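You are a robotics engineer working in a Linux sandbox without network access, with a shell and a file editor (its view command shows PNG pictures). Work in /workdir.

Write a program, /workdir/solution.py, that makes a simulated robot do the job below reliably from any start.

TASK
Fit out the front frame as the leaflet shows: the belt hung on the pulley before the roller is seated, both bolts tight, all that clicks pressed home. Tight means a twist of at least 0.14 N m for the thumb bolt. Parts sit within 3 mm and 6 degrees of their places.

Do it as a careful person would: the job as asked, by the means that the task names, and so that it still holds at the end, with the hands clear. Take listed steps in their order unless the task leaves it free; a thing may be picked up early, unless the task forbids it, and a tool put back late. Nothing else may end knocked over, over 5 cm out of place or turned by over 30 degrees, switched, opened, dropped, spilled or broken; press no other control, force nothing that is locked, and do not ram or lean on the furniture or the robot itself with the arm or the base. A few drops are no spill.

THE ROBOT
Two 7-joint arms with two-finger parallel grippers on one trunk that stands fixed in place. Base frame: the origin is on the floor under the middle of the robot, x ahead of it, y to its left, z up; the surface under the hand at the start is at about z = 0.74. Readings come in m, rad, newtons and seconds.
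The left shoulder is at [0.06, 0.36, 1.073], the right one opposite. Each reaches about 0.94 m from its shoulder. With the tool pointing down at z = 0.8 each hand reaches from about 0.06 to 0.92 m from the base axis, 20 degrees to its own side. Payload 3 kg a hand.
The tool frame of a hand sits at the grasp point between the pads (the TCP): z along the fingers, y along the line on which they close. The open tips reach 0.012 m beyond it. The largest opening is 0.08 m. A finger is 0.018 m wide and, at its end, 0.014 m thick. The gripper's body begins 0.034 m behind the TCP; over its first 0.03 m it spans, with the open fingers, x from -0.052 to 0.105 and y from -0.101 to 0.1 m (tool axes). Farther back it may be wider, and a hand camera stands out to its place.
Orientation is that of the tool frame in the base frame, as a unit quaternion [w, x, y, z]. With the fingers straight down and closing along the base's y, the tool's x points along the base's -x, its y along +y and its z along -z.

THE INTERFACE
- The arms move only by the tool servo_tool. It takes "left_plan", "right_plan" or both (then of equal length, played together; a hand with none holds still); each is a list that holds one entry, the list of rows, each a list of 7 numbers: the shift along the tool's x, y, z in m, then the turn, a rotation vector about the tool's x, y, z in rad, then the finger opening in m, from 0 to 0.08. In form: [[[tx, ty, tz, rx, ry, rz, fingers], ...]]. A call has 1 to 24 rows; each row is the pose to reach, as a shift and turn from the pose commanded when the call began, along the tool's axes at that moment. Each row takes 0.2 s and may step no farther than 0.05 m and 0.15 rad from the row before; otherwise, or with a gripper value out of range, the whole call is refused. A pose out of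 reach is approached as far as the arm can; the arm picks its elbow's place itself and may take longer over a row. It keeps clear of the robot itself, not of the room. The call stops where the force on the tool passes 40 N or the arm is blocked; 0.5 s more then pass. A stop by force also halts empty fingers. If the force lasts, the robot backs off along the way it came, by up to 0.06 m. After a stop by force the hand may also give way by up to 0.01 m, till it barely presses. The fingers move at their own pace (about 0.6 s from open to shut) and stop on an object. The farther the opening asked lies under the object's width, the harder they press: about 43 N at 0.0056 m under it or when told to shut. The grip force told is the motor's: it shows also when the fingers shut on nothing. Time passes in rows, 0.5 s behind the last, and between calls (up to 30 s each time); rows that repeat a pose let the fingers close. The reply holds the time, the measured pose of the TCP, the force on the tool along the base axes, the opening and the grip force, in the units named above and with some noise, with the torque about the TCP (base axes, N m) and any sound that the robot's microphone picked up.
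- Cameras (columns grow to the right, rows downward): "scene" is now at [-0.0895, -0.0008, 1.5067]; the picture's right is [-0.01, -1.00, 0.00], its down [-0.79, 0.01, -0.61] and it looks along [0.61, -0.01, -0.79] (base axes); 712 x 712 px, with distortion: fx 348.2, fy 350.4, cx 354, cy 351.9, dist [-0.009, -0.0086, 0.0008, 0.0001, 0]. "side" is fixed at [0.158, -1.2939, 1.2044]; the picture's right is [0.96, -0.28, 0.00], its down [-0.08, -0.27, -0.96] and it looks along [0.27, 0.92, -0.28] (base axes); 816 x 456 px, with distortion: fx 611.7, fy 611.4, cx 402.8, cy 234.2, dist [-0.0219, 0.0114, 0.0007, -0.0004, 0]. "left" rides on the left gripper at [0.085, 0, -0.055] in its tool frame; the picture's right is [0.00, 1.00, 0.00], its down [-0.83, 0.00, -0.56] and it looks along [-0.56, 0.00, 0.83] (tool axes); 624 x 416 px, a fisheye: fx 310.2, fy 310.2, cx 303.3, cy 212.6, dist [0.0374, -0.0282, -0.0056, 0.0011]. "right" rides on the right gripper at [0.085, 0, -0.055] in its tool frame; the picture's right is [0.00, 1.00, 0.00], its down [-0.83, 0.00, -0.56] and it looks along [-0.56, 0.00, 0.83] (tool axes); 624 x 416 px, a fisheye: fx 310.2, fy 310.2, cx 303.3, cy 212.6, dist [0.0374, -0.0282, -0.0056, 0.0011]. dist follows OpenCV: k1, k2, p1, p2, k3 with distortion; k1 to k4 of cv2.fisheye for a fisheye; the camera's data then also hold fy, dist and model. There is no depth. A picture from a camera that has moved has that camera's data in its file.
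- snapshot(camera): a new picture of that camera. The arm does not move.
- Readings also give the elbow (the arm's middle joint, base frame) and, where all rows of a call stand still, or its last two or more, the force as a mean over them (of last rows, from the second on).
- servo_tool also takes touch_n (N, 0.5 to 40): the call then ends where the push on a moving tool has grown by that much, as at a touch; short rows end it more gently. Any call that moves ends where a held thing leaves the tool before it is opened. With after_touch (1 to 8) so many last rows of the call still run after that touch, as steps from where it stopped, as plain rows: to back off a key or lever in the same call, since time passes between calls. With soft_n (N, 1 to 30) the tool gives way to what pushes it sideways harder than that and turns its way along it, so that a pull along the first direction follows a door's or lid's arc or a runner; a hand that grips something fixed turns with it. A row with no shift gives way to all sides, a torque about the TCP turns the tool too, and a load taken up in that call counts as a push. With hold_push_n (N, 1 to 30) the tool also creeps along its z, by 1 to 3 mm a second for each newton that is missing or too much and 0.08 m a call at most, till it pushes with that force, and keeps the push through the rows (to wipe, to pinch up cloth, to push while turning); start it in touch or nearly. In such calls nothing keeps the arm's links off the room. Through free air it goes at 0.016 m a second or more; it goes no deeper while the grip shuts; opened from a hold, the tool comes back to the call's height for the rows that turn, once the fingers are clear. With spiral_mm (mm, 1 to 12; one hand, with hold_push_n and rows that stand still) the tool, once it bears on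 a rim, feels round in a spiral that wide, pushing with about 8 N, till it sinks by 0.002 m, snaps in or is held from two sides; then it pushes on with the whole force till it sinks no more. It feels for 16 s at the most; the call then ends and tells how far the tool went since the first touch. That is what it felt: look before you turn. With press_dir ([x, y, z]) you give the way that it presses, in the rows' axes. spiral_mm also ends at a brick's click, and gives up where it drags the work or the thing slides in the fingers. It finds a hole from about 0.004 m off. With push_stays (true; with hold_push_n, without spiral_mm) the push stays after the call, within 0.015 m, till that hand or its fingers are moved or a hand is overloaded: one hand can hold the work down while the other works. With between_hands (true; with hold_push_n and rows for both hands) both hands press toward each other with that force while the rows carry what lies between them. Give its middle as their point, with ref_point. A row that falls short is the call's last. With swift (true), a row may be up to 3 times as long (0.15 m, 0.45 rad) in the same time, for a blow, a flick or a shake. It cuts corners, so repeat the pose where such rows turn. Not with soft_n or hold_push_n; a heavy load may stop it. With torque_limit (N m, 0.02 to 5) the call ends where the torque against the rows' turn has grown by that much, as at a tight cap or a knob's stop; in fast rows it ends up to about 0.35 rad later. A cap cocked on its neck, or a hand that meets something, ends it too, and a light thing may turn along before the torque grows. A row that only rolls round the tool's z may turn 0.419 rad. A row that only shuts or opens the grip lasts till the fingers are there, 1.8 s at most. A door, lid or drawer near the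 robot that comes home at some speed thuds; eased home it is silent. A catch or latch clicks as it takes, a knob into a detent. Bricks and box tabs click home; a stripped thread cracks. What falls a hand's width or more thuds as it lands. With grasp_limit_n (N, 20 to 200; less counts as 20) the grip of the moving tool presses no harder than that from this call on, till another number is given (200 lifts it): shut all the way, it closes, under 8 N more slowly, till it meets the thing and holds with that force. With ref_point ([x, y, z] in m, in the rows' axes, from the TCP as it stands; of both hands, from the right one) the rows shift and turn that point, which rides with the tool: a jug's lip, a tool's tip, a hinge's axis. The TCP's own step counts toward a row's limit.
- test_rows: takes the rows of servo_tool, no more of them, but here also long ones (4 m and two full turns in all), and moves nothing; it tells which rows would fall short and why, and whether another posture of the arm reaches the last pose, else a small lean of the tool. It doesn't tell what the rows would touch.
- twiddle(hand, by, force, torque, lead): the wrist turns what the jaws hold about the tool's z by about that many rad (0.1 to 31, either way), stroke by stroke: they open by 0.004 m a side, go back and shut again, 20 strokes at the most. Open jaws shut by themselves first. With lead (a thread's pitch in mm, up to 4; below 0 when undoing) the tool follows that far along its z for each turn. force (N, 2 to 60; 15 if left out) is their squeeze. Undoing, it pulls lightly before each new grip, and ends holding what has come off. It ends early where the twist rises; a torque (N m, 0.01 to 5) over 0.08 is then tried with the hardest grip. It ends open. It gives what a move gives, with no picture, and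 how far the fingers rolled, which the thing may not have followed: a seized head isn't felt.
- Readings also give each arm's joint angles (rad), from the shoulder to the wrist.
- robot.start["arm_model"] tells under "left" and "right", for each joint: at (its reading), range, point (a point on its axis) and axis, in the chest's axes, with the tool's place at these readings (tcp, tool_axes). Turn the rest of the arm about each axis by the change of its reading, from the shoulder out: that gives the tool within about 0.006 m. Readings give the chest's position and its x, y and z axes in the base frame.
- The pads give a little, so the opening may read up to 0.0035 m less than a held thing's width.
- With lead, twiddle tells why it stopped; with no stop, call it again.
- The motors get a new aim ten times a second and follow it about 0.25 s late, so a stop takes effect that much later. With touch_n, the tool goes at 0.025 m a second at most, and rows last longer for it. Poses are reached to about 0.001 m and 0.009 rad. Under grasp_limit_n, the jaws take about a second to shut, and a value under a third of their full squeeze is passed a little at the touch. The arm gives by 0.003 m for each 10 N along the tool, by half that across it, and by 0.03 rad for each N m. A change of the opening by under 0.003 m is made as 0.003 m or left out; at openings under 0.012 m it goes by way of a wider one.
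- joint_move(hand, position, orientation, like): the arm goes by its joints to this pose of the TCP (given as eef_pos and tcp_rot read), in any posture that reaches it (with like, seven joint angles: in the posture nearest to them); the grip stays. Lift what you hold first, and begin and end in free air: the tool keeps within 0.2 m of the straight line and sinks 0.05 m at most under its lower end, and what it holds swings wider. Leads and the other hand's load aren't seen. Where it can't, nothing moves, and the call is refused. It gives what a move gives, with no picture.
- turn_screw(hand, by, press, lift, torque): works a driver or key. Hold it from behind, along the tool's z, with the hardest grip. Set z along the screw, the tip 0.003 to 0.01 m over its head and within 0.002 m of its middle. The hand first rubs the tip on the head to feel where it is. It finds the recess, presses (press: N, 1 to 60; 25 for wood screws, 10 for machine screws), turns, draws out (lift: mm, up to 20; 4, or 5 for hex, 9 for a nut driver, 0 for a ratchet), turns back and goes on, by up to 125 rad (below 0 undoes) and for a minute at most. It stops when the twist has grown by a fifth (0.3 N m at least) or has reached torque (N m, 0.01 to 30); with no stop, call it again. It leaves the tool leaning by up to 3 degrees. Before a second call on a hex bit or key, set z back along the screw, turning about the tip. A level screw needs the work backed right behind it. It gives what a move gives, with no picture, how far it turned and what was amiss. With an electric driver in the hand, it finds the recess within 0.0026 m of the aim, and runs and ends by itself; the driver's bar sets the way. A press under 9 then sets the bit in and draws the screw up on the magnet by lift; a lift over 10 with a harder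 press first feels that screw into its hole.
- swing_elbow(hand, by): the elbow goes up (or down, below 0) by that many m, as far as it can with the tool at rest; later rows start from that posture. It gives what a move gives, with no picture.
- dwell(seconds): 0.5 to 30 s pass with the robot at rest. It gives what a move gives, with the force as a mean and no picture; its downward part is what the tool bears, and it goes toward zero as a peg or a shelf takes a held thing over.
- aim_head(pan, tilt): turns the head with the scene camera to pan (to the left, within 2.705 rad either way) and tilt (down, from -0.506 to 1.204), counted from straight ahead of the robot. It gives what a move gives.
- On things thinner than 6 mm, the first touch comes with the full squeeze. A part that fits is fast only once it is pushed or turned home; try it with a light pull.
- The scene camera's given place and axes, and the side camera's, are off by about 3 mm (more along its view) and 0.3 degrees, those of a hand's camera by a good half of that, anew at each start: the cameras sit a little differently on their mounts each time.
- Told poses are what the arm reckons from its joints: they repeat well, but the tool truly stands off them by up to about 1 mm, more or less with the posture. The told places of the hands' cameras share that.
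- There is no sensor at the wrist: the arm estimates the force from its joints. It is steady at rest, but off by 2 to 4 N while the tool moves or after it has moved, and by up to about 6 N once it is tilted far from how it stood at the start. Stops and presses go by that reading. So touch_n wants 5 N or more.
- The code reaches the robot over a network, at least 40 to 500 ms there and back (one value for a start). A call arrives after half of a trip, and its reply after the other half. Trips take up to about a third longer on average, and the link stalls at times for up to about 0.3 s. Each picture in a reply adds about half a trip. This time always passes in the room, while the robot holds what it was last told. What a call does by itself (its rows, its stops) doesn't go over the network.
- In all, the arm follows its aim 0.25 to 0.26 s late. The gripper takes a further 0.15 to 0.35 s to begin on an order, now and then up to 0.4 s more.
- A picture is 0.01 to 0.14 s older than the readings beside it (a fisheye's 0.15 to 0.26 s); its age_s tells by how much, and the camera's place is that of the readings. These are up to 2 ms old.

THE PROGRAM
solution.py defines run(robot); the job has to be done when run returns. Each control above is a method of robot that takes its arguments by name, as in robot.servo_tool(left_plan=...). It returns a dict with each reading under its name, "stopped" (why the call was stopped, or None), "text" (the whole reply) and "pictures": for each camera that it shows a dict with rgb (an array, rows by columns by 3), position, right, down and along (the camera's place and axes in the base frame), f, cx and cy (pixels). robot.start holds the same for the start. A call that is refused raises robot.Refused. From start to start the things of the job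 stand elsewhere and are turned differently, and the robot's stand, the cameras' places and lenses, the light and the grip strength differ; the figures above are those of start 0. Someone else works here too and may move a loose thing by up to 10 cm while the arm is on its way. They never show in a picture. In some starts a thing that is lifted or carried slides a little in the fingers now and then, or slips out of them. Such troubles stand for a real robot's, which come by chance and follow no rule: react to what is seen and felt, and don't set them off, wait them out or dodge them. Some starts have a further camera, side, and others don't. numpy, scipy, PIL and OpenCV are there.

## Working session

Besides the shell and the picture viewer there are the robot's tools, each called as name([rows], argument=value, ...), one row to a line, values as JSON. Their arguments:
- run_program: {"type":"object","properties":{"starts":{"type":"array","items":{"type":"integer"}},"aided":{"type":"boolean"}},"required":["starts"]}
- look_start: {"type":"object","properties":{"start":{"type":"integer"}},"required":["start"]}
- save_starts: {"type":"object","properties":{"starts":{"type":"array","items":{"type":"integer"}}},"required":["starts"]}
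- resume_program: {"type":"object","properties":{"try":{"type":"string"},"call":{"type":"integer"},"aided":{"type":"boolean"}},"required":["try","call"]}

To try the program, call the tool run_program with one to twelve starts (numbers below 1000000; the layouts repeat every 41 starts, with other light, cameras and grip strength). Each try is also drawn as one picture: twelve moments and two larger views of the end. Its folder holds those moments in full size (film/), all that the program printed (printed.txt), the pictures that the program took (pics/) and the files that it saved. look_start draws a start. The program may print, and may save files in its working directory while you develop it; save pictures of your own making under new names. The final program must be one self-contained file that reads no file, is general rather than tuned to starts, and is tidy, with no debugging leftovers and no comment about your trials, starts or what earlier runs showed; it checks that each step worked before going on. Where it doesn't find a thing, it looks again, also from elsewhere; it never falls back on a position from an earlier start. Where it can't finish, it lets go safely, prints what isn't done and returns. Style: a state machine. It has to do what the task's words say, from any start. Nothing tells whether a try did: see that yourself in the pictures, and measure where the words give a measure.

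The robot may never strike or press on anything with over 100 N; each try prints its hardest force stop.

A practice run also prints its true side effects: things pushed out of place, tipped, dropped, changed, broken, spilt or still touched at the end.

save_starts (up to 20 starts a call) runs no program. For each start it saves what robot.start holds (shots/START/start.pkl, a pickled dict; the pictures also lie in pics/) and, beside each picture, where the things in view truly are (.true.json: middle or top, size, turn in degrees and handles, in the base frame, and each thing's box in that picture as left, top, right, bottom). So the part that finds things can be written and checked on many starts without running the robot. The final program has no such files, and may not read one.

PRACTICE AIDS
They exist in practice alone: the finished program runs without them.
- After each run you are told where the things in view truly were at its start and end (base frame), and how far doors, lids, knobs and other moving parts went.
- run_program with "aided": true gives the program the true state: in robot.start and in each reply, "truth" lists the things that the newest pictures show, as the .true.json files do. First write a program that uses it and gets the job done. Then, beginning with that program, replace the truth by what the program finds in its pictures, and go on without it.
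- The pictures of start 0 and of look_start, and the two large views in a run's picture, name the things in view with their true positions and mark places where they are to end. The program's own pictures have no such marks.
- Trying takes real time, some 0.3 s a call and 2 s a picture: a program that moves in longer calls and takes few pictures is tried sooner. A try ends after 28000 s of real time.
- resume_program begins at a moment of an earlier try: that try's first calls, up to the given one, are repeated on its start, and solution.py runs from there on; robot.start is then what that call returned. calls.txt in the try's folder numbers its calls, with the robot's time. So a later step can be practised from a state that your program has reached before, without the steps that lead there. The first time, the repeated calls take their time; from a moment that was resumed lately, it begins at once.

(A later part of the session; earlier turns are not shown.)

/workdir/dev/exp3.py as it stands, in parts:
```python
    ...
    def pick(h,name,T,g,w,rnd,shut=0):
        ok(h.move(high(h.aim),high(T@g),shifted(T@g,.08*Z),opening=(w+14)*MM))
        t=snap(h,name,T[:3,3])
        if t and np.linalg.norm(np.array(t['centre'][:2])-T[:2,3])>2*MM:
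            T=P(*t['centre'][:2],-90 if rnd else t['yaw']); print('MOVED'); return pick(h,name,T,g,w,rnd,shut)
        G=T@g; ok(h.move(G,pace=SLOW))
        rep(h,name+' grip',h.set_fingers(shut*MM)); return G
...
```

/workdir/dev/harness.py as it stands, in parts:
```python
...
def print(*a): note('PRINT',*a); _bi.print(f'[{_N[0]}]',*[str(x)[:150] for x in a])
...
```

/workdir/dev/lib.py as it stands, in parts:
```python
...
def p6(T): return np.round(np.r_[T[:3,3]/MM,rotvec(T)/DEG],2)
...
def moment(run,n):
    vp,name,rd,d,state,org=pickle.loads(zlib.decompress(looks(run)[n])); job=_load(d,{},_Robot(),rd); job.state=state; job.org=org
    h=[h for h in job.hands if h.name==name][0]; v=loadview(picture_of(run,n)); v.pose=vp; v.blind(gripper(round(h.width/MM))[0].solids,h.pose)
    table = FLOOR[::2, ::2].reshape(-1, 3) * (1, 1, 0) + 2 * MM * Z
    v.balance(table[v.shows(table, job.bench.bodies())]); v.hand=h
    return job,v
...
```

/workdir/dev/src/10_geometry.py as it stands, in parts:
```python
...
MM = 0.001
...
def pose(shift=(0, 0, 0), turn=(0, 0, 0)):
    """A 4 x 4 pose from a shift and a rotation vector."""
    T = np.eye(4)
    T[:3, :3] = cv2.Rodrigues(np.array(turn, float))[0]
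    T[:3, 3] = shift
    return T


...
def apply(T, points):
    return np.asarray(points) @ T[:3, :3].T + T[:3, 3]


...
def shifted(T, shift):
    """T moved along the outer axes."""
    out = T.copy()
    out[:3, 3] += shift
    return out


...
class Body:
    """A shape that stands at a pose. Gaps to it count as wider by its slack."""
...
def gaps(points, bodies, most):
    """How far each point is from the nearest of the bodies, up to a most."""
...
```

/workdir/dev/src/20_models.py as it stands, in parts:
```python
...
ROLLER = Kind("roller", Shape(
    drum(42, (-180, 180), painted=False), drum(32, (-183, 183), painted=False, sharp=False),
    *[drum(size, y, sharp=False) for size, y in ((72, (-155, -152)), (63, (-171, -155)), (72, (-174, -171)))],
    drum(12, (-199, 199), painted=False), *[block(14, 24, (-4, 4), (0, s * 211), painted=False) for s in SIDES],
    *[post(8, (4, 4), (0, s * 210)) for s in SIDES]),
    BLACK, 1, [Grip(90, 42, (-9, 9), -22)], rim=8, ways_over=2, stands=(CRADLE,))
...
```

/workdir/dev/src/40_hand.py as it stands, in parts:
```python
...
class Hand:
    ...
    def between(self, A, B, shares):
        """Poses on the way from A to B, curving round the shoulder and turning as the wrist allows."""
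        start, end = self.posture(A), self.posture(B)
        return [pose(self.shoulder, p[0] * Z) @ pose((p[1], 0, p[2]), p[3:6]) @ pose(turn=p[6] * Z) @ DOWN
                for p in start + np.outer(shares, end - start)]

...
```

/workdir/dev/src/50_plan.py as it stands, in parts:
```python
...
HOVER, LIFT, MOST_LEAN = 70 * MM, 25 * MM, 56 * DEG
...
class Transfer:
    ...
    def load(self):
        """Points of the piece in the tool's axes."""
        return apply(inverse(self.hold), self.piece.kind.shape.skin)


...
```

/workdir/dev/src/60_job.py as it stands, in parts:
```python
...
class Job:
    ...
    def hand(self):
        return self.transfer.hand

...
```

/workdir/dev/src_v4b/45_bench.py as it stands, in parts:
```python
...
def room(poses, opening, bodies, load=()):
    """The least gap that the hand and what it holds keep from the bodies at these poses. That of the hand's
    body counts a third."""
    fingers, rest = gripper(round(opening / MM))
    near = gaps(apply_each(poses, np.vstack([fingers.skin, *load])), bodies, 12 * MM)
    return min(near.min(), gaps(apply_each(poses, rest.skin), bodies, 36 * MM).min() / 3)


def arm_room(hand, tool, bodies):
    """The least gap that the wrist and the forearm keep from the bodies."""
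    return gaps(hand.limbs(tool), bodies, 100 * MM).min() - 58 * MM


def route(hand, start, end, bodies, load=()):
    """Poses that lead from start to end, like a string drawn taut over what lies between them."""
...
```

```bash
cd /workdir/dev; cat src/50_plan.py
```

```text
# ------------------------------------------------------------------ choosing grasps

HOVER, LIFT, MOST_LEAN = 70 * MM, 25 * MM, 56 * DEG
OVER_ROLLER_END = tool_pose((0, -170 * MM, 144 * MM), 90 * DEG)
LEANS = np.array([0, -10, 10, -20, 20, -30, 28, -40, 35, -48, 42]) * DEG
REGRASP = 20    # the cost of having to set a part down and take it again
SLIDES, RISES = np.array([-25, 25, -50, 50, -75, 75]) * MM, np.outer((6, 14, 24, 36, 50, 70, 95, 130), MM * Z)
# How a hand may be off a loose part: turned about the vertical and about its own x, and shifted along its y.
SKEWS = np.r_[grid(ticks(45, 9), (0, -10, 10, -20, 20, -27, 27), 0),
              grid(ticks(45, 15), ticks(20, 10), (-28, -20, -10, 10, 20, 28))] * (DEG, DEG, MM)


@dataclass
class Access:
    """How a hand gets to a pose from above: the poses on the way back up, how far the fingers are open, and
    the shift by which they draw what they take aside before they lift it."""
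    cost: float = np.inf
    way: list = None
    opening: float = 0
    draw: tuple = (0, 0, 0)


@dataclass
class Transfer:
    """How a hand takes a piece and where it leaves it. The hold is the tool's pose in the piece's axes."""
    cost: float = np.inf
    hand: Hand = None
    piece: Piece = None
    hold: np.ndarray = None
    width: float = 0
    pick: Access = None
    goal: np.ndarray = None
    put: Access = None
    aside: bool = False
    hitches: int = 0

    @property
    def load(self):
        """Points of the piece in the tool's axes."""
        return apply(inverse(self.hold), self.piece.kind.shape.skin)


@cache
def holds(kind):
    """The ways to hold a kind of part, as cost, hold and width, the handiest first."""
    found = []
    for (rank, grip), lean, back, high in itertools.product(enumerate(kind.grips), LEANS, (0, 5 * MM), (0, 1)):
        spare = grip.band[1] - grip.band[0] - 8 - 5 * abs(np.sin(lean))
        if (back and not lean) or (high and spare < 4) or ((lean or high) and kind in (ROLLER, BOLT)):
            continue
        height = (grip.band[0] + high * spare + 9 * (np.cos(lean) + abs(np.sin(lean)))) * MM
        hold = tool_pose((-np.sign(lean) * back, 0, height), 0, lean) @ pose(-3 * MM * Z)
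        found.append((2 * rank + abs(lean) / (14 * DEG) + 400 * back + 4 * high,
                      pose(grip.balance * MM * Y, (grip.turn or 0) * DEG * Z) @ hold, grip.width * MM))
    return sorted(found, key=itemgetter(0))


def effort(hand, tool):
    """The cost of a pose for the arm alone."""
    strain = max(hand.strain(tool), hand.strain(shifted(tool, max(0.13 - tool[2, 3], 0) * Z)))
    turn = abs(hand.posture(tool)[-1] - hand.posture(hand.aim)[-1])
    failures = sum(distance_between(tool, T) < 40 * MM and angle_between(tool, T) < 16 * DEG for T in hand.failed_at)
    if strain > 1 or failures > 1 or tool[2, 2] > -np.cos(MOST_LEAN):
        return np.inf
    return 10 * max(strain - 0.8, 0) + 0.3 * turn + 4 * failures


def way_up(hand, tool, opening, bodies, target=None):
    """The access to one pose. To get a target out from under something, the hand may first draw back or slide level.
    It comes in by the same way, or else from straight above, to slide only with the target in its fingers."""
    best = Access()
    if room([tool], opening, bodies) < 1.2 * MM or (spare := arm_room(hand, tool, bodies)) < 0:
        return best
    ahead, plumb = unit(tool[:3, 0] * (1, 1, 0)), [shifted(tool, rise) for rise in RISES]
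    plumb_gap = room(plumb, opening, bodies)
    along, across = np.outer(SLIDES, ahead), np.outer(SLIDES, np.cross(ahead, Z))
    options = [(first, False) for first in (0 * Z, -25 * MM * tool[:3, 2], *along)]
    options += [(first, True) for first in (*along, *across) if plumb_gap > 2.5 * MM]
    for first, drawn in options if target else options[:1]:
        count = round(np.linalg.norm(first) / (12.5 * MM))
        cost = (count and 2 + count / 2) + 3 * drawn + max(3 - spare / (12 * MM), 0)
        if cost >= best.cost:
            continue
        leg = [2 * MM * Z + share * first for share in np.linspace(0, 1, 1 + count) if count]
        shifts = np.array([*leg, *first + RISES])
        poses = [shifted(tool, shift) for shift in shifts]
        way_in, gap = plumb if drawn else poses, room(poses, opening, bodies) if count else plumb_gap
        above = shifted(way_in[-1], HOVER * Z - RISES[-1])
        if target and gap > 1.5 * MM:
            points = apply(target.pose, target.shape.skin[::3])
            points = points[points[:, 2] > (target.foot[2] + 3 * MM if drawn else target.top - 8 * MM)]
            gap = min(gap, gaps(points + shifts[:, None], bodies, 5 * MM).min() + 2 * MM,
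                      2 * room([tool, *way_in[:-4]], opening, [target]))
            cost += 4 * hidden(apply(above, hand.lens[:3, 3]), points, bodies).mean() ** 2
        cost += max(6 - gap / MM, 0)
        if gap > 1.5 * MM and cost < best.cost:
            best = Access(cost, [tool, *way_in[:-len(RISES):2], above], opening, tuple(leg[-1] if drawn else 0 * Z))
    return best


def best_access(hand, tools, openings, bodies, target=None, limit=np.inf):
    """The cheapest access to any of some poses, with the first of the openings that there is room for."""
    best = Access()
    options = [(effort(hand, tool) + 2 * rank, tool, opening)
               for tool in tools for rank, opening in enumerate(openings)]
    for cost, tool, opening in sorted(options, key=itemgetter(0)):
        if cost >= min(best.cost, limit):
            break
        access = way_up(hand, tool, opening, bodies, target)
        access.cost += cost
        best = min(best, access, key=attrgetter("cost"))
    return best


def put_access(hand, kind, tools, openings, bodies, limit=np.inf):
    """The cheapest access for setting a part down. It begins where the part is just clear of its seat."""
    access = best_access(hand, tools, np.minimum(openings, FULL_OPENING), bodies, limit=limit)
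    if access.way:
        access.way[-1] = shifted(access.way[0], (kind.rim - kind.let_go + 12) * MM * Z)
    return access


def plan_transfer(hands, piece, goal, bodies):
    """The cheapest way to bring a piece to a goal in one go."""
    best, kind = Transfer(), piece.kind
    for (cost, hold, width), hand in itertools.product(holds(kind), hands):
        pick = best_access(hand, [piece.pose @ turn @ hold for turn in kind.turns], [width + 12 * MM, width + 6 * MM],
                           bodies, Body(kind.shape, piece.pose), best.cost - cost)
        if cost + pick.cost < best.cost:
            put = put_access(hand, kind, [goal @ turn @ hold for turn in kind.turns], [width + 7 * MM, width + 4 * MM],
                             bodies, best.cost - cost - pick.cost)
            if cost + pick.cost + put.cost < best.cost:
                end = put.way[0] @ inverse(hold)
                best = Transfer(cost + pick.cost + put.cost, hand, piece, hold, width, pick, end, put)
    return best


def belt_way(goal, hold):
    """The tool's poses from where the belt is on the pulley back to where it is clear of the roller's end."""
    tool = goal @ hold
    return [shifted(turned(tool, row[3] * DEG * Z, tool[:3, 3]), row[:3] * MM) for row in BELT_WAY[::-1] - BELT_WAY[-1]]


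def plan_threading(hands, piece, roller, bodies):
    """A way to take the belt by its wall, slanting, so that a quarter turn stands it up in front of the pulley."""
    hold = tool_pose((48.2 * MM, 0, 14.5 * MM), 90 * DEG, -45 * DEG) @ pose(-3 * MM * Z)
    tools = [piece.pose @ roll @ turn @ hold for roll in BELT.rolls for turn in BELT.turns]
    goal, best = shifted(roller @ BELT_ON_PULLEY, BELT_WAY[-1, :3] * MM), Transfer()
    put = Access(0, belt_way(goal, hold), 7 * MM)
    for hand in (hand for hand in hands if hand.strain(goal @ hold) < 1):
        from_above = [tool for tool in tools if tool[2, 2] < -0.5]
        pick = best_access(hand, from_above, [20 * MM], bodies, Body(BELT.shape, piece.pose))
        best = min(best, Transfer(pick.cost, hand, piece, hold, 3 * MM, pick, goal, put), key=attrgetter("cost"))
    return best


def plan_rehanging(hands, piece, seat, bodies):
    """A way to take the belt by its two edges where it is round the roller, and to shift it into the groove."""
    alike, best = [roll @ turn for roll in BELT.rolls for turn in BELT.turns], Transfer()
    goal = min((seat @ turn for turn in alike), key=lambda place: angle_between(place, piece.pose))
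    for lean, hand, turn, yaw in itertools.product((15 * DEG, 45 * DEG, 75 * DEG), hands, alike, (0, np.pi)):
        pads = tool_pose((42 + 9 * (np.cos(lean) + np.sin(lean))) * MM * X, 0, -lean)
        hold = turn @ pose(BELT.shape.centre, -90 * DEG * X) @ pads @ pose(-3 * MM * Z, yaw * Z)
        cost = 4 * lean + 8 * (1 + (piece.pose @ hold)[2, 2]) + 2 * (hand.side == LEFT)
        pick = best_access(hand, [piece.pose @ hold], [24 * MM, 16 * MM], bodies, limit=best.cost - cost)
        if pick.way:
            tools = [tool for tool in goal @ np.array(BELT.turns) @ hold if angle_between(tool, pick.way[0]) < 70 * DEG]
            put = best_access(hand, tools, [18 * MM], bodies)
            if cost + pick.cost + put.cost < best.cost:
                end = put.way[0] @ inverse(hold)
                best = Transfer(cost + pick.cost + put.cost, hand, piece, hold, 9 * MM, pick, end, put)
    return best


def off_edge(points):
    """How far points are inside the table's edge."""
    return (TABLE.high - TABLE.centre - np.abs(points - TABLE.centre))[..., :2].min(-1)


def free_spots(hand, near, radius, bodies):
    """Some places on the table with room for a part and for a hand around it, the more open and nearer ones first."""
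    spots, things = FLOOR[::3, 8:-8:3].reshape(-1, 3), [b for b in bodies if b.shape is not TABLE]
    low, high = (gaps(spots * (1, 1, 0) + height * MM * Z, things, 0.13) for height in (10, 70))
    merits = low + high + np.minimum(off_edge(spots), 0.12) - 0.12 * np.linalg.norm(spots - near, axis=1)
    roomy, chosen = np.min([low, high, off_edge(spots) - 30 * MM], 0) > radius + 20 * MM, []
    for spot in spots[roomy][np.argsort(-merits[roomy])]:
        fresh = all(np.linalg.norm(spot - other) > 50 * MM for other in chosen)
        if fresh and not spot[2] and effort(hand, tool_pose(spot)) < 2:
            chosen.append(spot)
    return chosen[:10]


def clears_table(tools, openings):
    """Which of these poses keep the hand off the table, with a lean that the wrist can take."""
    fingers, rest = ((tools[:, 2, :3] @ shape.corners.T).min(1) + tools[:, 2, 3] for shape in gripper(0))
    tips = fingers - np.abs(tools[:, 2, 1]) * openings / 2
    return (tips > 2 * MM) & (rest > 5 * MM) & (tools[:, 2, 2] < -np.cos(MOST_LEAN))


@cache
def rests(kind):
    """Poses over the origin to leave a part in, with their costs: on a face, or leaning so little that it falls
    onto that face. Each quarter turn off upright means another regrasp."""
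    found, angles = [], np.arange(-360, 361, 3) * DEG
    for axis in X, Y:
        poses = [resting(kind.shape, pose(turn=angle * axis)) for angle in angles]
        heights = apply_each(poses, kind.shape.painted.centre[None])[:, 0, 2]
        peaks, faces = (argrelextrema(heights, compare, order=3)[0] for compare in (np.greater_equal, np.less))
        for face in faces[np.abs(angles[faces]) < 181 * DEG]:
            quarters = round(abs(angles[face]) / (90 * DEG))
            for brink in peaks[peaks < face].max(), peaks[peaks > face].min():
                steps = abs(brink - face)
                found += [(REGRASP * quarters + 12 * k / steps, poses[face + k * np.sign(brink - face)])
                          for k in range(1 if kind.stands and not quarters else 1 + min(round(0.55 * steps), 11))]
    return sorted(found, key=itemgetter(0))


def pad_contact(points, depths):
    """Where a pad that comes down y meets some points, which lie so deep inside its outline in mm, and the cost
    of that contact: the shorter and the nearer to the pad's edge, the higher."""
    level = points[:, 1].max()
    face = (points[:, 1] > level - 0.05 * MM) & (depths > 0.5)
    if not face.any() or depths[face].max() < 1.5:
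        return level, np.inf
    length = np.linalg.norm(np.ptp(points[face], axis=0)) / MM
    return level, max(14 - length, 0) / 1.5 + 1.5 * max(5 - depths[face].max(), 0)


@cache
def pinches(kind):
    """All ways to hold a part by two opposite faces: the holds, widths, costs and least costs of leaving it."""
    skin = np.concatenate([solid.skin(max(1.5 * MM, kind.shape.radius / 25)) for solid in kind.shape.massive])
    found = []
    for facing, lean in itertools.product((0 * Z, 90 * DEG * X, 90 * DEG * Z)[:2 + kind.ways_round], range(0, 360, 5)):
        middle = pose(kind.shape.painted.centre, facing) @ tool_pose(0 * Z, 0, lean * DEG)
        points = apply(inverse(middle), skin)
        for x in ticks(15, 3):
            strip = points[np.abs(points[:, 0] / MM - x) < 11]
            for z in range(-36, 7, 3):
                depths = 9 - np.abs(strip[:, ::2] / MM - (x, z)).max(1)
                near = depths > -2
                if near.any():
                    (high, one), (low, other) = (pad_contact(side * strip[near], depths[near]) for side in SIDES)
                    hold, cost = middle @ pose((x * MM, (high - low) / 2, (z - 3) * MM)), max(one, other)
                    if cost < 12 and 10 * MM < high + low < 77 * MM:
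                        found.append((hold, high + low, cost + np.hypot(x, z) / 15))
    holds, widths, costs = map(np.array, zip(*found))
    leaving = np.min([np.where(clears_table(rest @ holds, widths), cost, np.inf) for cost, rest in rests(kind)], 0)
    order = np.argsort(costs + leaving)[:np.isfinite(leaving).sum()]
    return holds[order], widths[order], costs[order], leaving[order]


def can_be_righted(hands, kind, place, bodies):
    """Whether a hand can lean in over the top end of a part that lies on its side."""
    tool = tool_pose(apply(place, kind.shape.centre) + 10 * MM * Z, np.arctan2(place[1, 2], place[0, 2]), -42 * DEG)
    return any(best_access(hand, [tool], [FULL_OPENING / 2], bodies).cost < 5 for hand in hands)


def plan_rest(hands, transfer, body, bodies, limit=np.inf):
    """The transfer carried on to a free stand or spot on the table, where it leaves the piece as upright as it can."""
    hand, kind, hold = transfer.hand, transfer.piece.kind, transfer.hold
    spots = free_spots(hand, body.centre, body.shape.radius, bodies)
    possible = [(cost, rest) for cost, rest in rests(kind)
                if cost < limit and clears_table((rest @ hold)[None], transfer.width)]
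    for cost, rest in possible[::2]:
        if kind.stands and tilt_of(rest) < 1 * DEG:
            stands = sorted(kind.stands, key=lambda stand: distance_between(stand, body.pose))
            choices = ([stand @ turn for turn in kind.turns] for stand in stands if fits(kind, stand, bodies))
        else:
            choices = ([pose(spot, yaw * DEG * Z) @ rest for yaw in range(0, 360, 20)] for spot in spots)
        for goals in choices:
            if abs(rest[2, 2]) < 0.7:
                goals = [goal for goal in goals if can_be_righted(hands, kind, goal, bodies)]
            put = put_access(hand, kind, [goal @ hold for goal in goals], [transfer.width + 12 * MM], bodies)
            if put.way:
                end = put.way[0] @ inverse(hold)
                return replace(transfer, cost=transfer.cost + cost, goal=end, put=put, aside=True)
    return Transfer()


def seems_free(tools, openings, bodies):
    """A quick check of many poses, each with its opening: at which the hand seems to keep off the bodies."""
    free = np.ones(len(tools), bool)
    for every, (shape, gap, travel) in itertools.product((37, 5), zip(gripper(0), (1.5 * MM, 4.5 * MM), (0.5, 0))):
        if free.any():
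            points = shape.skin[::every]
            outward = travel * np.sign(points[:, 1:2]) * tools[free, None, :3, 1] * openings[free, None, None]
            free[free] = gaps(apply_each(tools[free], points) + outward, bodies, 5 * MM).min(1) > gap
    return free


def loose_grasps(kind, place, bodies):
    """Grasps of a part that there seems to be room for, the most promising first, as: cost with and without the
    leaving, tool pose, hold, width and the opening needed. They may be askew, since the fingers draw the part in."""
    holds, widths, costs, leaving = pinches(kind)
    options, alike = [], np.array([place @ turn @ roll for turn in kind.turns for roll in kind.rolls[::3]])
    rises = np.einsum("aj,hjk->hak", alike[:, 2, :3], holds[:, :3, :3])
    which, way = np.nonzero((rises[..., 2] < -0.5) & (np.abs(rises[..., 1]) < 0.6))
    pads = alike[way] @ holds[which] @ pose(3 * MM * Z)
    distinct = np.unique(np.round(pads / MM + 0.123), axis=0, return_index=True)[1]
    for yaw, tip, off in SKEWS[(SKEWS[:, 0] == 0) | (not kind.spins(place))]:
        some = distinct[::1 + len(distinct) // 1200] if yaw or tip or off else distinct
        tools, k = pads[some], which[some]
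        tools[:, :3, :3] = pose(turn=yaw * Z)[:3, :3] @ tools[:, :3, :3]
        tools = tools @ pose(off * Y, tip * X) @ pose(-3 * MM * Z)
        wide = widths[k] + np.abs([yaw, tip, off]) @ (16 * MM, 8 * MM, 2)
        cost = costs[k] + 3 * (1 + tools[:, 2, 2]) + np.abs([yaw / (7 * DEG), tip / (2 * DEG), off / (5 * MM)]).sum()
        able = clears_table(tools, wide + 6 * MM) & (wide < FULL_OPENING - 3 * MM)
        options.append([column[able] for column in (cost, tools, k, wide)])
    cost, tools, k, wide = map(np.concatenate, zip(*options))
    for batch in np.array_split(np.argsort(cost + leaving[k]), 1 + len(k) // 500):
        for i in batch[seems_free(tools[batch], np.minimum(wide[batch] + 6 * MM, FULL_OPENING), bodies)]:
            yield cost[i] + leaving[k[i]], cost[i], tools[i], holds[k[i]], widths[k[i]], wide[i]


def plan_aside(hands, piece, bodies):
    """A way to bring a piece that has fallen over or is hard to get at to where it stands free and more upright."""
    body, best, tries = Body(piece.kind.shape, piece.pose), Transfer(), Counter()
    for promise, cost, tool, hold, width, wide in loose_grasps(piece.kind, piece.pose, bodies):
        if promise > best.cost - 2 or tries.total() > 1500:
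            break
        attitude = tuple(np.round(5 * tool[:3, 1:3]).flat)
        if tries[attitude] < 3 and room([hold], width + 5 * MM, [Body(body.shape, ORIGIN)]) > 1.7 * MM:
            tries[attitude] += 1
            openings = [opening for opening in np.minimum(wide + np.array([12, 6]) * MM, FULL_OPENING)
                        if room([tool], opening, [body]) > 1 * MM]
            for hand in hands:
                pick = best_access(hand, [tool], openings, bodies, body, best.cost - promise)
                if promise + pick.cost < best.cost - 1:
                    taken = Transfer(cost + pick.cost, hand, piece, hold, width, pick)
                    transfer = plan_rest(hands, taken, body, bodies, best.cost - taken.cost)
                    best = min(best, transfer, key=attrgetter("cost"))
                    tries[attitude] += 30
    return best


def plan_belt_aside(hands, piece, bodies):
    """A way to bring the belt to a spot from which it can be threaded on."""
    spots = (spot for spot in free_spots(hands[-1], piece.pose[:3, 3], 40 * MM, bodies)
             if plan_threading(hands, replace(piece, pose=pose(spot)), CRADLE, bodies).cost < 6)
    transfers = (plan_transfer(hands, piece, pose(spot), bodies) for spot in itertools.islice(spots, 5))
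    return next((replace(transfer, aside=True) for transfer in transfers if transfer.hand), Transfer())


def plan_return(hands, roller, bodies):
    """A way to lay the roller back on its cradle. The hand leans one way to take it and the other way to leave it,
    so as to turn its flats toward level. Before it lifts, it draws the roller to where that has most room to rise."""
    def headroom(T):
        rising = apply(T, ROLLER.shape.skin) + np.outer((15, 30, 45), MM * Z)[:, None]
        moved = np.linalg.norm(apply(T - roller.pose, ROLLER.shape.corners), axis=1).max()
        return gaps(rising, bodies, 8 * MM).min() - 0.1 * moved

    (_, plumb, width), best, most = holds(ROLLER)[0], Transfer(), 24 * DEG
    roll = np.arctan2(-roller.pose[2, 0], roller.pose[2, 2])
    clear = max((shifted(turned(roller.pose, yaw * DEG * Z, roller.pose[:3, 3]), x * MM * X)
                 for x, yaw in grid(ticks(10, 2), ticks(3, 1))), key=headroom)
    for hand, lean, yaw in itertools.product(hands, ticks(most, most / 3), (0, np.pi)):
        hold = pose(turn=(lean - roll) * Y) @ plumb @ pose(turn=yaw * Z)
        left = roll - lean - np.clip(roll - lean, -most, most)
        goal = CRADLE @ pose(turn=left * Y)
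        pick = best_access(hand, [roller.pose @ hold], [width + 30 * MM, width + 16 * MM], bodies)
        put = put_access(hand, ROLLER, [goal @ hold], [width + 7 * MM], bodies)
        cost = pick.cost + put.cost + 20 * abs(left) + abs(lean)
        if cost < best.cost:
            pick.way[1:] = [shifted(clear @ hold, height * Z) for height in (3 * MM, HOVER)]
            best = Transfer(cost, hand, roller, hold, width, pick, goal, put, aside=True)
    return best


def plan_step(hands, bench, piece, seat, slack=0.0):
    """The next transfer on a piece's way to its seat: straight there if that can be done, or else to a better place
    first. What is in the way is moved: a loose part aside, the roller along its cradle and back again for the belt.
    The hand keeps well off the belt, which a touch would shift. Only where nothing else helps, it goes nearer."""
    def slack_of(shape):
        return slack * (shape is not TABLE) or -2 * MM * (shape is BELT.shape and roller.fitted)

    def plan_among(bodies):
        bodies = [Body(body.shape, body.pose, slack_of(body.shape)) for body in bodies]
        direct = plan_transfer(hands, piece, shifted(seat, piece.kind.let_go * MM * Z), bodies)
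        return direct if direct.hand else plan_aside(hands, piece, bodies)

    def slide_to(place):
        return replace(plan_transfer(hands, roller, place, bench.bodies(roller)), aside=True)

    def with_roller(place):
        return [*bench.bodies(piece, roller), Body(ROLLER.shape, place)]

    roller, away = bench.roller, shifted(CRADLE, -np.sign(piece.pose[1, 3]) * ROLLER_PLAY * Y)
    if not (roller.fitted or in_line(roller.pose, CRADLE) or in_line(roller.pose, ROLLER_SEAT)):
        return plan_return(hands, roller, bench.bodies(roller))
    if piece.kind is BELT:
        if round_roller(piece.pose, roller.pose) or roller.fitted:
            return plan_rehanging(hands, piece, seat, bench.bodies(piece))
        centred = distance_between(roller.pose, CRADLE) < 3 * MM
        best = plan_threading(hands, piece, roller.pose if centred else CRADLE, with_roller(CRADLE))
        if best.hand:
            return best if centred else slide_to(CRADLE)
        best = plan_belt_aside(hands, piece, bench.bodies(piece))
        return best if best.hand or distance_between(roller.pose, away) < 3 * MM else slide_to(away)
    best = plan_among(bench.bodies(piece))
    if best.cost < 12 or best.hand and not best.aside or piece is roller:
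        return best
    if in_line(roller.pose, CRADLE) and plan_among(with_roller(away)).cost < best.cost - 3:
        return slide_to(away)
    for other in bench.loose if not best.hand else ():
        if other is not piece and other.kind not in (BELT, ROLLER) and distance_between(other.pose, piece.pose) < 0.1:
            if plan_among(bench.bodies(piece, other)).hand:
                best = min(best, plan_aside(hands, other, bench.bodies(other)), key=attrgetter("cost"))
    return best if best.hand or slack else plan_step(hands, bench, piece, seat, 1.2 * MM)


def press_access(hand, point, bodies):
    """The cheapest access that sets the tips of the shut fingers on a point."""
    for lean in LEANS:
        tools = [tool_pose(point, yaw, lean) @ at_mm(-9 * np.sign(lean), 0, -12) for yaw in np.arange(0, 360, 15) * DEG]
        access = best_access(hand, tools, [0], bodies)
        if access.way:
            return access
    raise Hindered("no room to press it home")
```

```bash
cd /workdir/dev; cat drops.py; grep -n -A8 "^ROLLER" src/20_models.py; grep -n "CRADLE" src/20_models.py; sed -n 28,40p ../runs/044_start48/calls.txt | cut -c1-150
```

```text
from lib import *
import lib; lib.note=lambda *a:0
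KINDS={k.name:k for k,_ in STEPS}
def cases(runs):
    for run in runs:
        for name,ns,ms,point,last in pickle.load(open(rundir(run)+'/drops.pkl','rb')): yield run,KINDS[name],ns,ms,point,last
def load_case(run,ms):
    jv=[moment(run,n) for n in ms]; return jv[-1][0],[v for _,v in jv]
def label(im,t):
    im=np.ascontiguousarray(im); cv2.putText(im,t,(3,14),0,.45,(255,0,255),1,cv2.LINE_AA); return im
def show(v,kind,c,bodies,size,gain=1.3): return overlay(v,bodies,min(8,size*v.pixel_size(c)/kind.shape.radius/2.5),c,gain,(size,size),mask=False)
149:ROLLER = Kind("roller", Shape(
150-    drum(42, (-180, 180), painted=False), drum(32, (-183, 183), painted=False, sharp=False),
151-    *[drum(size, y, sharp=False) for size, y in ((72, (-155, -152)), (63, (-171, -155)), (72, (-174, -171)))],
152-    drum(12, (-199, 199), painted=False), *[block(14, 24, (-4, 4), (0, s * 211), painted=False) for s in SIDES],
153-    *[post(8, (4, 4), (0, s * 210)) for s in SIDES]),
154-    BLACK, 1, [Grip(90, 42, (-9, 9), -22)], rim=8, ways_over=2, stands=(CRADLE,))
155-PULLEY_END = Shape(drum(72, (-174, -152)), drum(42, (-152, -110), painted=False), drum(42, (-180, -174), painted=False),
156-                   drum(12, (-223, -180), painted=False))
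157:ROLLER_END = Kind("roller's end", Shape(block(14, 24, (-4, 4), (0, -211)), post(8, (4, 4), (0, -210))),
158-                  None, 1, [], rim=0)
159-BOLT = Kind("thumb bolt", Shape(post(24, (28, 40)), post(12, (21.5, 28), painted=False),
160-                                post(6, (0, 21.5), painted=False)),
161-            None, 0, [Grip(None, 24, (29, 40))], rim=21.5, stands=tuple(at_mm(25, s * 405, 2.7) for s in SIDES))
162-BUMPER = Kind("bumper", Shape(post(27.4, (0, 15.5)), post(22, (15.5, 18.8), sharp=False), post(18.5, (18.8, 19.8)),
163-                              post(8, (0, 0))),
164-              BLACK, 0, [Grip(None, 28, (2.5, 16))], rim=9, soft=True, clicks=True)
165-CUSHION = Kind("cushion", Shape(post(25.4, (0, 13.8)), post(8.4, (0, 0))),
--
175:ROLLER_PLAY = 46 * MM       # how far the roller can lie off the middle of its cradle
176-
177-
178-def in_seat(kind, place, seat):
179-    """Whether a part has entered its seat, so that it needs only pressing or turning home."""
180-    turn = min(angle_between(place @ turn, seat) for turn in kind.turns) if kind.ways_round else tilt_of(place)
181-    return level_distance(place, seat) < 2.5 * MM and (place - seat)[2, 3] < (kind.rim - 2) * MM and turn < 10 * DEG
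182-
183-
148:CRADLE, ROLLER_SEAT = at_mm(-187, 0, 73), at_mm(-60, 0, 74)
154:    BLACK, 1, [Grip(90, 42, (-9, 9), -22)], rim=8, ways_over=2, stands=(CRADLE,))
28 93.1 s servo_tool
29 93.3 s snapshot
30 99.2 s servo_tool
31 101.1 s servo_tool
32 103.4 s servo_tool
33 106.5 s servo_tool
34 112.6 s servo_tool
35 118.1 s servo_tool
36 120.6 s servo_tool
37 120.8 s snapshot
38 122.8 s servo_tool
39 126.5 s servo_tool
40 129.2 s servo_tool
```

```bash
cd /workdir/dev; grep -n -A48 "^def room" src/45_bench.py; grep -n -A12 "^def moment" lib.py
cat > t71.py <<'E'
from drops import *
job,v=moment('044_start48',29)
tf=job.transfer; hand=tf.hand; b=job.bench
print('way',[lib.p6(T) if hasattr(lib,'p6') else T[:3,3] for T in tf.pick.way], tf.pick.draw)
roller=Body(ROLLER.shape,b.roller.pose); print('roller',b.roller.pose[:3,3])
way=tf.pick.way
out=[shifted(tool, tf.pick.draw) for tool in (*way[:-1], shifted(way[-1], (LIFT - HOVER) * Z))]
bodies=b.bodies(tf.piece)
r=route(hand,out[-1],tf.put.way[-1],bodies,[tf.load])
print('route',[(T[:3,3]/MM).round() for T in r])
ps=[]
for A,B in itertools.pairwise([*out,*r]):
    for T in hand.between(A,B,np.linspace(0,1,13)[1:]):
        g=gaps(apply(T,tf.load),[roller],0.03).min(); h=room([T],tf.width,[roller]); a=arm_room(hand,T,[roller])
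        if min(g,h)<.02: print((T[:3,3]/MM).round(),round(g/MM,1),round(h/MM,1),round(a/MM))
E
OMP_NUM_THREADS=1 python t71.py
```

```text
157:def room(poses, opening, bodies, load=()):
158-    """The least gap that the hand and what it holds keep from the bodies at these poses. That of the hand's
159-    body counts a third."""
160-    fingers, rest = gripper(round(opening / MM))
161-    near = gaps(apply_each(poses, np.vstack([fingers.skin, *load])), bodies, 12 * MM)
162-    return min(near.min(), gaps(apply_each(poses, rest.skin), bodies, 36 * MM).min() / 3)
163-
164-
165-def arm_room(hand, tool, bodies):
166-    """The least gap that the wrist and the forearm keep from the bodies."""
167-    return gaps(hand.limbs(tool), bodies, 100 * MM).min() - 58 * MM
168-
169-
170-def route(hand, start, end, bodies, load=()):
171-    """Poses that lead from start to end, like a string drawn taut over what lies between them."""
172-    def least_lift(T):
173-        for lift in np.arange(0, 0.36, 0.02):
174-            tool = shifted(T, lift * Z)
175-            if room([tool], hand.opening, bodies, load) > 10 * MM and arm_room(hand, tool, bodies) > 0:
176-                return lift
177-        raise Hindered("no free way for the hand")
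178-
179-    count = 2 + int(distance_between(start, end) / (20 * MM) + angle_between(start, end) / (12 * DEG))
180-    marks = hand.between(start, end, np.linspace(0, 1, count))
181-    lifts, bends = maximum_filter1d([least_lift(T) for T in marks], 3), [0]
182-    while bends[-1] < count - 1:
183-        k = bends[-1]
184-        bends.append(max(range(k + 1, count), key=lambda j: (lifts[j] - lifts[k] - 2 * MM) / (j - k)))
185-    return [*[shifted(marks[k], lifts[k] * Z) for k in bends if lifts[k]], end]
186-
187-
188-def lookouts(hands, spots, worth, bodies):
189-    """Hands and tool poses to look from, first those that would show the most worth of the spots."""
190-    options = []
191-    for eye in grid(np.arange(-0.33, 0.3, 0.1), ticks(0.45, 0.1125), 0.25):
192-        open_to = np.linalg.norm(spots - eye, axis=1) < SIGHT_RANGE
193-        open_to[open_to] = ~hidden(eye, spots[open_to], bodies)
194-        for hand, yaw, lean in itertools.product(hands, np.arange(0, 360, 45) * DEG, (0, -25 * DEG)):
195-            tool = tool_pose(eye, yaw, lean) @ pose(-hand.lens[:3, 3])
196-            if open_to.any() and eye[1] * hand.side > -0.15 and hand.strain(tool) < 0.92:
197-                hand.field.pose = tool @ hand.lens
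198-                gain = worth[open_to] @ hand.field.shows(spots[open_to], [])
199-                effort = np.linalg.norm(hand.posture(tool) - hand.posture(hand.aim))
200-                options.append((gain / (1 + 0.1 * effort), hand, tool))
201-    return [option[1:] for option in sorted(options, key=itemgetter(0), reverse=True)]
202-
203-
204-def close_ups(hands, point, size, views, bodies):
205-    """Hands and tool poses for a close look at a point, first those that add the most to the views so far."""
93:def moment(run,n):
94-    vp,name,rd,d,state,org=pickle.loads(zlib.decompress(looks(run)[n])); job=_load(d,{},_Robot(),rd); job.state=state; job.org=org
95-    h=[h for h in job.hands if h.name==name][0]; v=loadview(picture_of(run,n)); v.pose=vp; v.blind(gripper(round(h.width/MM))[0].solids,h.pose)
96-    table = FLOOR[::2, ::2].reshape(-1, 3) * (1, 1, 0) + 2 * MM * Z
97-    v.balance(table[v.shows(table, job.bench.bodies())]); v.hand=h
98-    return job,v
99-def true_pose(job,kind,near):
100-    c=[t for t in job.readings.get('truth') or () if t['name'].split()[-1]==kind.name.split()[-1]]
101-    if c:
102-        t=min(c,key=lambda t:np.linalg.norm(np.array(t['centre'])-job.org-near[:3,3])); return (np.array(t['centre'])-job.org),t['yaw'],t['tilt']
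103-def raw_view(run,n,org=(.5,-.015,.74),w=80,bodies=()):
104-    v=loadview(picture_of(run,n)); B=Bench().bodies()+list(bodies); cam=Camera(pose(org),spread_of((1.5,1.5,3),.2)); cam.spread[:6,:6]=spread_of(1,.05)
105-    v.blind(gripper(w)[0].solids,v.told@inverse(LENS)); cam.register(v,B[1:])
way [array([-163.27,  229.12,   17.96,  105.08, -109.01,   33.12]), array([-163.27,  229.12,   19.96,  105.08, -109.01,   33.12]), array([-162.75,  243.45,   40.44,  105.08, -109.01,   33.12]), array([-162.75,  243.45,  108.44,  105.08, -109.01,   33.12])] (np.float64(0.0), np.float64(0.0), np.float64(0.0))
roller [-0.19  0.    0.07]
route [array([-163.,  243.,  123.]), array([ 248., -205.,  286.]), array([ 257., -239.,  285.]), array([ 274., -345.,  242.]), array([ 275., -363.,  222.]), array([ 275., -363.,   42.])]
[-163.  229.   18.] 30.0 4.4 42
[-163.  229.   18.] 30.0 4.4 42
[-163.  229.   18.] 30.0 4.5 42
[-163.  229.   19.] 30.0 4.5 42
[-163.  229.   19.] 30.0 4.5 42
[-163.  229.   19.] 30.0 4.5 42
[-163.  229.   19.] 30.0 4.5 42
[-163.  229.   19.] 30.0 4.4 42
[-163.  229.   19.] 30.0 4.4 42
[-163.  229.   20.] 30.0 4.3 42
[-163.  229.   20.] 30.0 4.3 42
[-163.  229.   20.] 30.0 4.3 42
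[-163.  230.   22.] 30.0 4.2 42
[-163.  232.   23.] 30.0 4.2 42
[-163.  233.   25.] 30.0 4.4 42
[-163.  234.   27.] 30.0 4.6 42
[-163.  235.   28.] 29.9 5.0 42
[-163.  236.   30.] 29.7 5.4 42
[-163.  237.   32.] 29.6 5.8 42
[-163.  239.   34.] 29.7 6.2 42
[-163.  240.   35.] 29.9 6.6 42
[-163.  241.   37.] 28.4 7.0 42
[-163.  242.   39.] 26.7 7.4 42
[-163.  243.   40.] 25.0 7.8 42
[-163.  243.   42.] 23.1 8.0 42
[-163.  243.   44.] 21.2 8.1 42
[-163.  243.   46.] 19.2 8.3 42
[-163.  243.   48.] 17.4 8.6 42
[-163.  243.   50.] 15.5 8.9 42
[-163.  243.   52.] 13.6 9.2 42
[-163.  243.   54.] 11.7 9.6 42
[-163.  243.   56.] 9.8 9.9 42
[-163.  243.   58.] 8.0 10.4 42
[-163.  243.   60.] 6.2 10.8 42
[-163.  243.   62.] 4.5 11.2 42
[-163.  243.   63.] 3.1 11.4 42
[-163.  243.   68.] 2.5 8.5 42
[-163.  243.   73.] 2.5 6.7 42
[-163.  243.   78.] 2.5 6.7 42
[-163.  243.   83.] 2.5 7.0 42
[-163.  243.   88.] 2.5 9.5 42
[-163.  243.   93.] 2.5 12.0 42
[-163.  243.   98.] 4.3 12.0 42
[-163.  243.  103.] 8.8 12.0 42
[-163.  243.  108.] 13.7 12.0 42
[-163.  243.  113.] 18.6 12.0 42
[-163.  243.  118.] 23.6 12.0 42
[-163.  243.  123.] 28.6 12.0 42
[-116.  224.  137.] 30.0 12.0 42
[-70. 201. 151.] 30.0 12.0 42
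[-27. 174. 164.] 30.0 12.0 42
[ 15. 144. 178.] 30.0 12.0 42
[ 55. 110. 191.] 30.0 12.0 42
[ 92.  73. 205.] 30.0 12.0 42
[126.  33. 218.] 30.0 12.0 42
[158. -10. 232.] 30.0 12.0 42
[186. -56. 245.] 30.0 12.0 42
[ 210. -103.  259.] 30.0 12.0 42
[ 231. -153.  273.] 30.0 12.0 42
[ 248. -205.  286.] 30.0 12.0 42
[ 249. -208.  286.] 30.0 12.0 42
[ 250. -210.  286.] 30.0 12.0 42
[ 251. -213.  286.] 30.0 12.0 42
[ 252. -216.  286.] 30.0 12.0 42
[ 252. -219.  286.] 30.0 12.0 42
[ 253. -222.  286.] 30.0 12.0 42
[ 254. -225.  286.] 30.0 12.0 42
[ 255. -228.  286.] 30.0 12.0 42
[ 255. -230.  285.] 30.0 12.0 42
[ 256. -233.  285.] 30.0 12.0 42
[ 257. -236.  285.] 30.0 12.0 42
[ 257. -239.  285.] 30.0 12.0 42
[ 259. -248.  282.] 30.0 12.0 42
[ 261. -257.  278.] 30.0 12.0 42
[ 263. -265.  275.] 30.0 12.0 42
[ 265. -274.  271.] 30.0 12.0 42
[ 266. -283.  267.] 30.0 12.0 42
[ 268. -292.  264.] 30.0 12.0 42
[ 269. -300.  260.] 30.0 12.0 42
[ 270. -309.  257.] 30.0 12.0 42
[ 271. -318.  253.] 30.0 12.0 42
[ 272. -327.  250.] 30.0 12.0 42
[ 273. -336.  246.] 30.0 12.0 42
[ 274. -345.  242.] 30.0 12.0 42
[ 274. -347.  241.] 30.0 12.0 42
[ 274. -348.  239.] 30.0 12.0 42
[ 274. -350.  237.] 30.0 12.0 42
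[ 274. -351.  236.] 30.0 12.0 42
[ 274. -353.  234.] 30.0 12.0 42
[ 274. -354.  232.] 30.0 12.0 42
[ 275. -356.  231.] 30.0 12.0 42
[ 275. -357.  229.] 30.0 12.0 42
[ 275. -359.  227.] 30.0 12.0 42
[ 275. -360.  225.] 30.0 12.0 42
[ 275. -362.  224.] 30.0 12.0 42
[ 275. -363.  222.] 30.0 12.0 42
[ 275. -363.  207.] 30.0 12.0 42
[ 275. -363.  192.] 30.0 12.0 42
[ 275. -363.  177.] 30.0 12.0 42
[ 275. -363.  162.] 30.0 12.0 42
[ 275. -363.  147.] 30.0 12.0 42
[ 275. -363.  132.] 30.0 12.0 42
[ 275. -363.  117.] 30.0 12.0 42
[ 275. -363.  102.] 30.0 12.0 42
[ 275. -363.   87.] 30.0 12.0 42
[ 275. -363.   72.] 30.0 12.0 42
[ 275. -363.   57.] 30.0 12.0 42
[ 275. -363.   42.] 30.0 12.0 42
```

```bash
cd /workdir/dev; cat > ../solution.py <<'E'
import numpy as np
from scipy.spatial.transform import Rotation as R
def run(robot):
    r=robot.start; w,x,y,z=r['right_tcp_rot']; M=R.from_quat([x,y,z,w]).as_matrix()
    def show(r):
        s=robot.snapshot(camera='right')
        print(np.round((np.array(r['right_eef_pos'])-(.5,-.015,.74))*1000,1),np.round(r['right_wrist_force']),[(np.round((np.array(t['centre'])-(.5,-.015,.74))*1000).tolist(),t['yaw'],t['tilt']) for t in s['truth'] if 'roller' in t['name'] or 'grommet' in t['name']])
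    show(r)
    for i in range(4):
        d=M.T@np.array([0,0,.012])
        r=robot.servo_tool(right_plan=[[[*(d*k/2),0,0,0,0] for k in (1,2,2)]]); show(r)
E
```

```text
(no output)
```

resume_program(try="044_start48", call=33, aided=true)

```text
start 48: the program ran to its end; ended at 114 s after 9 calls; force stops 0; side effects: ff grommet is still touched; picture: runs/045_start48/film.png
truly, at the start (base frame, m): drive roller middle [0.313, -0.015, 0.813], turned -90.0 degrees; ribbed belt middle [0.324, -0.406, 0.744], turned -90.0 degrees; frame wheel middle [0.44, 0.39, 0.769], turned -90.0 degrees; motor pad middle [0.598, 0.353, 0.749], turned -112.0 degrees; frame wheel middle [0.44, -0.42, 0.769], turned -90.0 degrees; motor pad middle [0.64, -0.357, 0.749], turned -78.0 degrees; finned power module middle [0.313, 0.348, 0.755], turned -81.0 degrees; capacitor middle [0.378, 0.415, 0.758], turned -86.0 degrees; cord grommet middle [0.334, 0.198, 0.751], turned -11.0 degrees; wheel hood middle [0.455, 0.266, 0.754], turned -94.0 degrees; deck cushion middle [0.593, 0.255, 0.747], turned -69.0 degrees; corner bumper middle [0.679, 0.279, 0.75], turned -67.0 degrees; thumb bolt middle [0.525, 0.39, 0.763], turned -90.0 degrees; wheel hood middle [0.449, -0.359, 0.754], turned -100.0 degrees; deck cushion middle [0.533, -0.325, 0.747], turned -111.0 degrees; corner bumper middle [0.467, -0.293, 0.75], turned -119.0 degrees
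truly, at the end (base frame, m): drive roller middle [0.313, -0.018, 0.827], turned -90.0 degrees; ribbed belt middle [0.324, -0.406, 0.744], turned -90.0 degrees; frame wheel middle [0.44, 0.39, 0.769], turned -90.0 degrees; motor pad middle [0.598, 0.353, 0.749], turned -112.0 degrees; frame wheel middle [0.44, -0.42, 0.769], turned -90.0 degrees; motor pad middle [0.64, -0.357, 0.749], turned -78.0 degrees; finned power module middle [0.313, 0.348, 0.755], turned -81.0 degrees; capacitor middle [0.378, 0.415, 0.758], turned -86.0 degrees; cord grommet middle [0.334, 0.212, 0.843], turned -13.0 degrees; wheel hood middle [0.455, 0.266, 0.754], turned -94.0 degrees; deck cushion middle [0.593, 0.255, 0.747], turned -69.0 degrees; corner bumper middle [0.679, 0.279, 0.75], turned -67.0 degrees; thumb bolt middle [0.525, 0.39, 0.763], turned -90.0 degrees; wheel hood middle [0.449, -0.359, 0.754], turned -100.0 degrees; deck cushion middle [0.533, -0.325, 0.747], turned -111.0 degrees; thumb bolt middle [0.525, -0.42, 0.763], turned -90.0 degrees
[-161.7  243.4   63.7] [ 2.  0. -0.] [([-187.0, 0.0, 73.0], -90.0, 0), ([-166.0, 227.0, 57.0], -13.0, 0)]
[-161.7  242.8   74.3] [ 1. -0. -3.] [([-187.0, 0.0, 76.0], -90.0, 2), ([-166.0, 227.0, 67.0], -13.0, 0)]
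[-161.2  243.    86.3] [ 1. -3. -4.] [([-187.0, -1.0, 80.0], -90.0, 4), ([-166.0, 227.0, 79.0], -13.0, 0)]
[-161.2  243.5   98.9] [ 0. -1. -4.] [([-187.0, -2.0, 84.0], -90.0, 6), ([-165.0, 228.0, 92.0], -13.0, 0)]
[-161.6  243.2  110.5] [ 1. -3. -4.] [([-187.0, -3.0, 87.0], -90.0, 8), ([-166.0, 227.0, 103.0], -13.0, 0)]
```

```bash
cd /workdir/dev; cat ../runs/039_start65/printed.txt; python - <<'E'
import glob,json,numpy as np,cv2
fs=sorted(glob.glob('/workdir/runs/039_start65/pics/*.json'),key=lambda f:int(f.split('/')[-1].split('_')[0]))
ims=[]
for f in fs:
    j=json.load(open(f)); p=np.array(j['position']); 
    if 'scene' in f or 'side' in f: continue
    a=np.array(j['along']); t=p+0.101*a-(.5,-.015,.74)
    if np.linalg.norm(t[:2]-(.1,0))<.012 and t[2]<.13: print(f.split('/')[-1],t.round(3),np.round(j['right'],2)); ims.append(cv2.resize(cv2.imread(f[:-4]+'png'),None,fx=.6,fy=.6))
ims=ims[:6]+[ims[0]*0]*(6-len(ims[:6]))
cv2.imwrite('/tmp/g.png',np.vstack([np.hstack(ims[:3]),np.hstack(ims[3:])]))
E
```

```text
power module, carry: stopped in row 8 (right hand): the held thing left the tool; the commanded pose is now the measured one
cord grommet, lower: it does not sink into its seat
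cord grommet, lower: it does not sink into its seat
cord grommet, lower: it does not sink into its seat
cord grommet, lower: it does not sink into its seat
bumper, carry: stopped in row 10 (right hand): the held thing left the tool; the commanded pose is now the measured one
All parts are fitted.Traceback (most recent call last):
  File "<stdin>", line 9, in <module>
IndexError: list index out of range
```

View /tmp/g.png

```text
The path /tmp/g.png does not exist. Please provide a valid path.
```

```bash
cd /workdir/dev; ls ../runs/039_start65/pics | wc -l; python - <<'E'
import glob,json,numpy as np,cv2
fs=sorted(glob.glob('/workdir/runs/039_start65/pics/*.json'),key=lambda f:int(f.split('/')[-1].split('_')[0]))
ims=[]
for f in fs:
    j=json.load(open(f)); p=np.array(j['position']); 
    if 'scene' in f or 'side' in f: continue
    a=np.array(j['along']); d=np.array(j['down']); t=p+0.0933*a+0.0398*d-(.5,-.015,.74)
    if np.linalg.norm(t[:2]-(.1,0))<.012 and t[2]<.13: print(f.split('/')[-1],t.round(3),np.round(j['right'],2)); ims.append(cv2.resize(cv2.imread(f[:-4]+'png'),None,fx=.6,fy=.6))
ims=ims[:6]+[ims[0]*0]*(6-len(ims[:6]))
cv2.imwrite('/tmp/g.png',np.vstack([np.hstack(ims[:3]),np.hstack(ims[3:])]))
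E
```

```text
228
200_left.json [ 0.099 -0.005  0.101] [ 1. -0.  0.]
238_left.json [ 0.1   -0.002  0.1  ] [ 1. -0. -0.]
274_left.json [ 0.1   -0.002  0.1  ] [ 1. -0. -0.]
310_left.json [ 0.101 -0.003  0.099] [ 1.  0. -0.]
345_left.json [ 0.1   -0.003  0.099] [ 1.  0. -0.]
```

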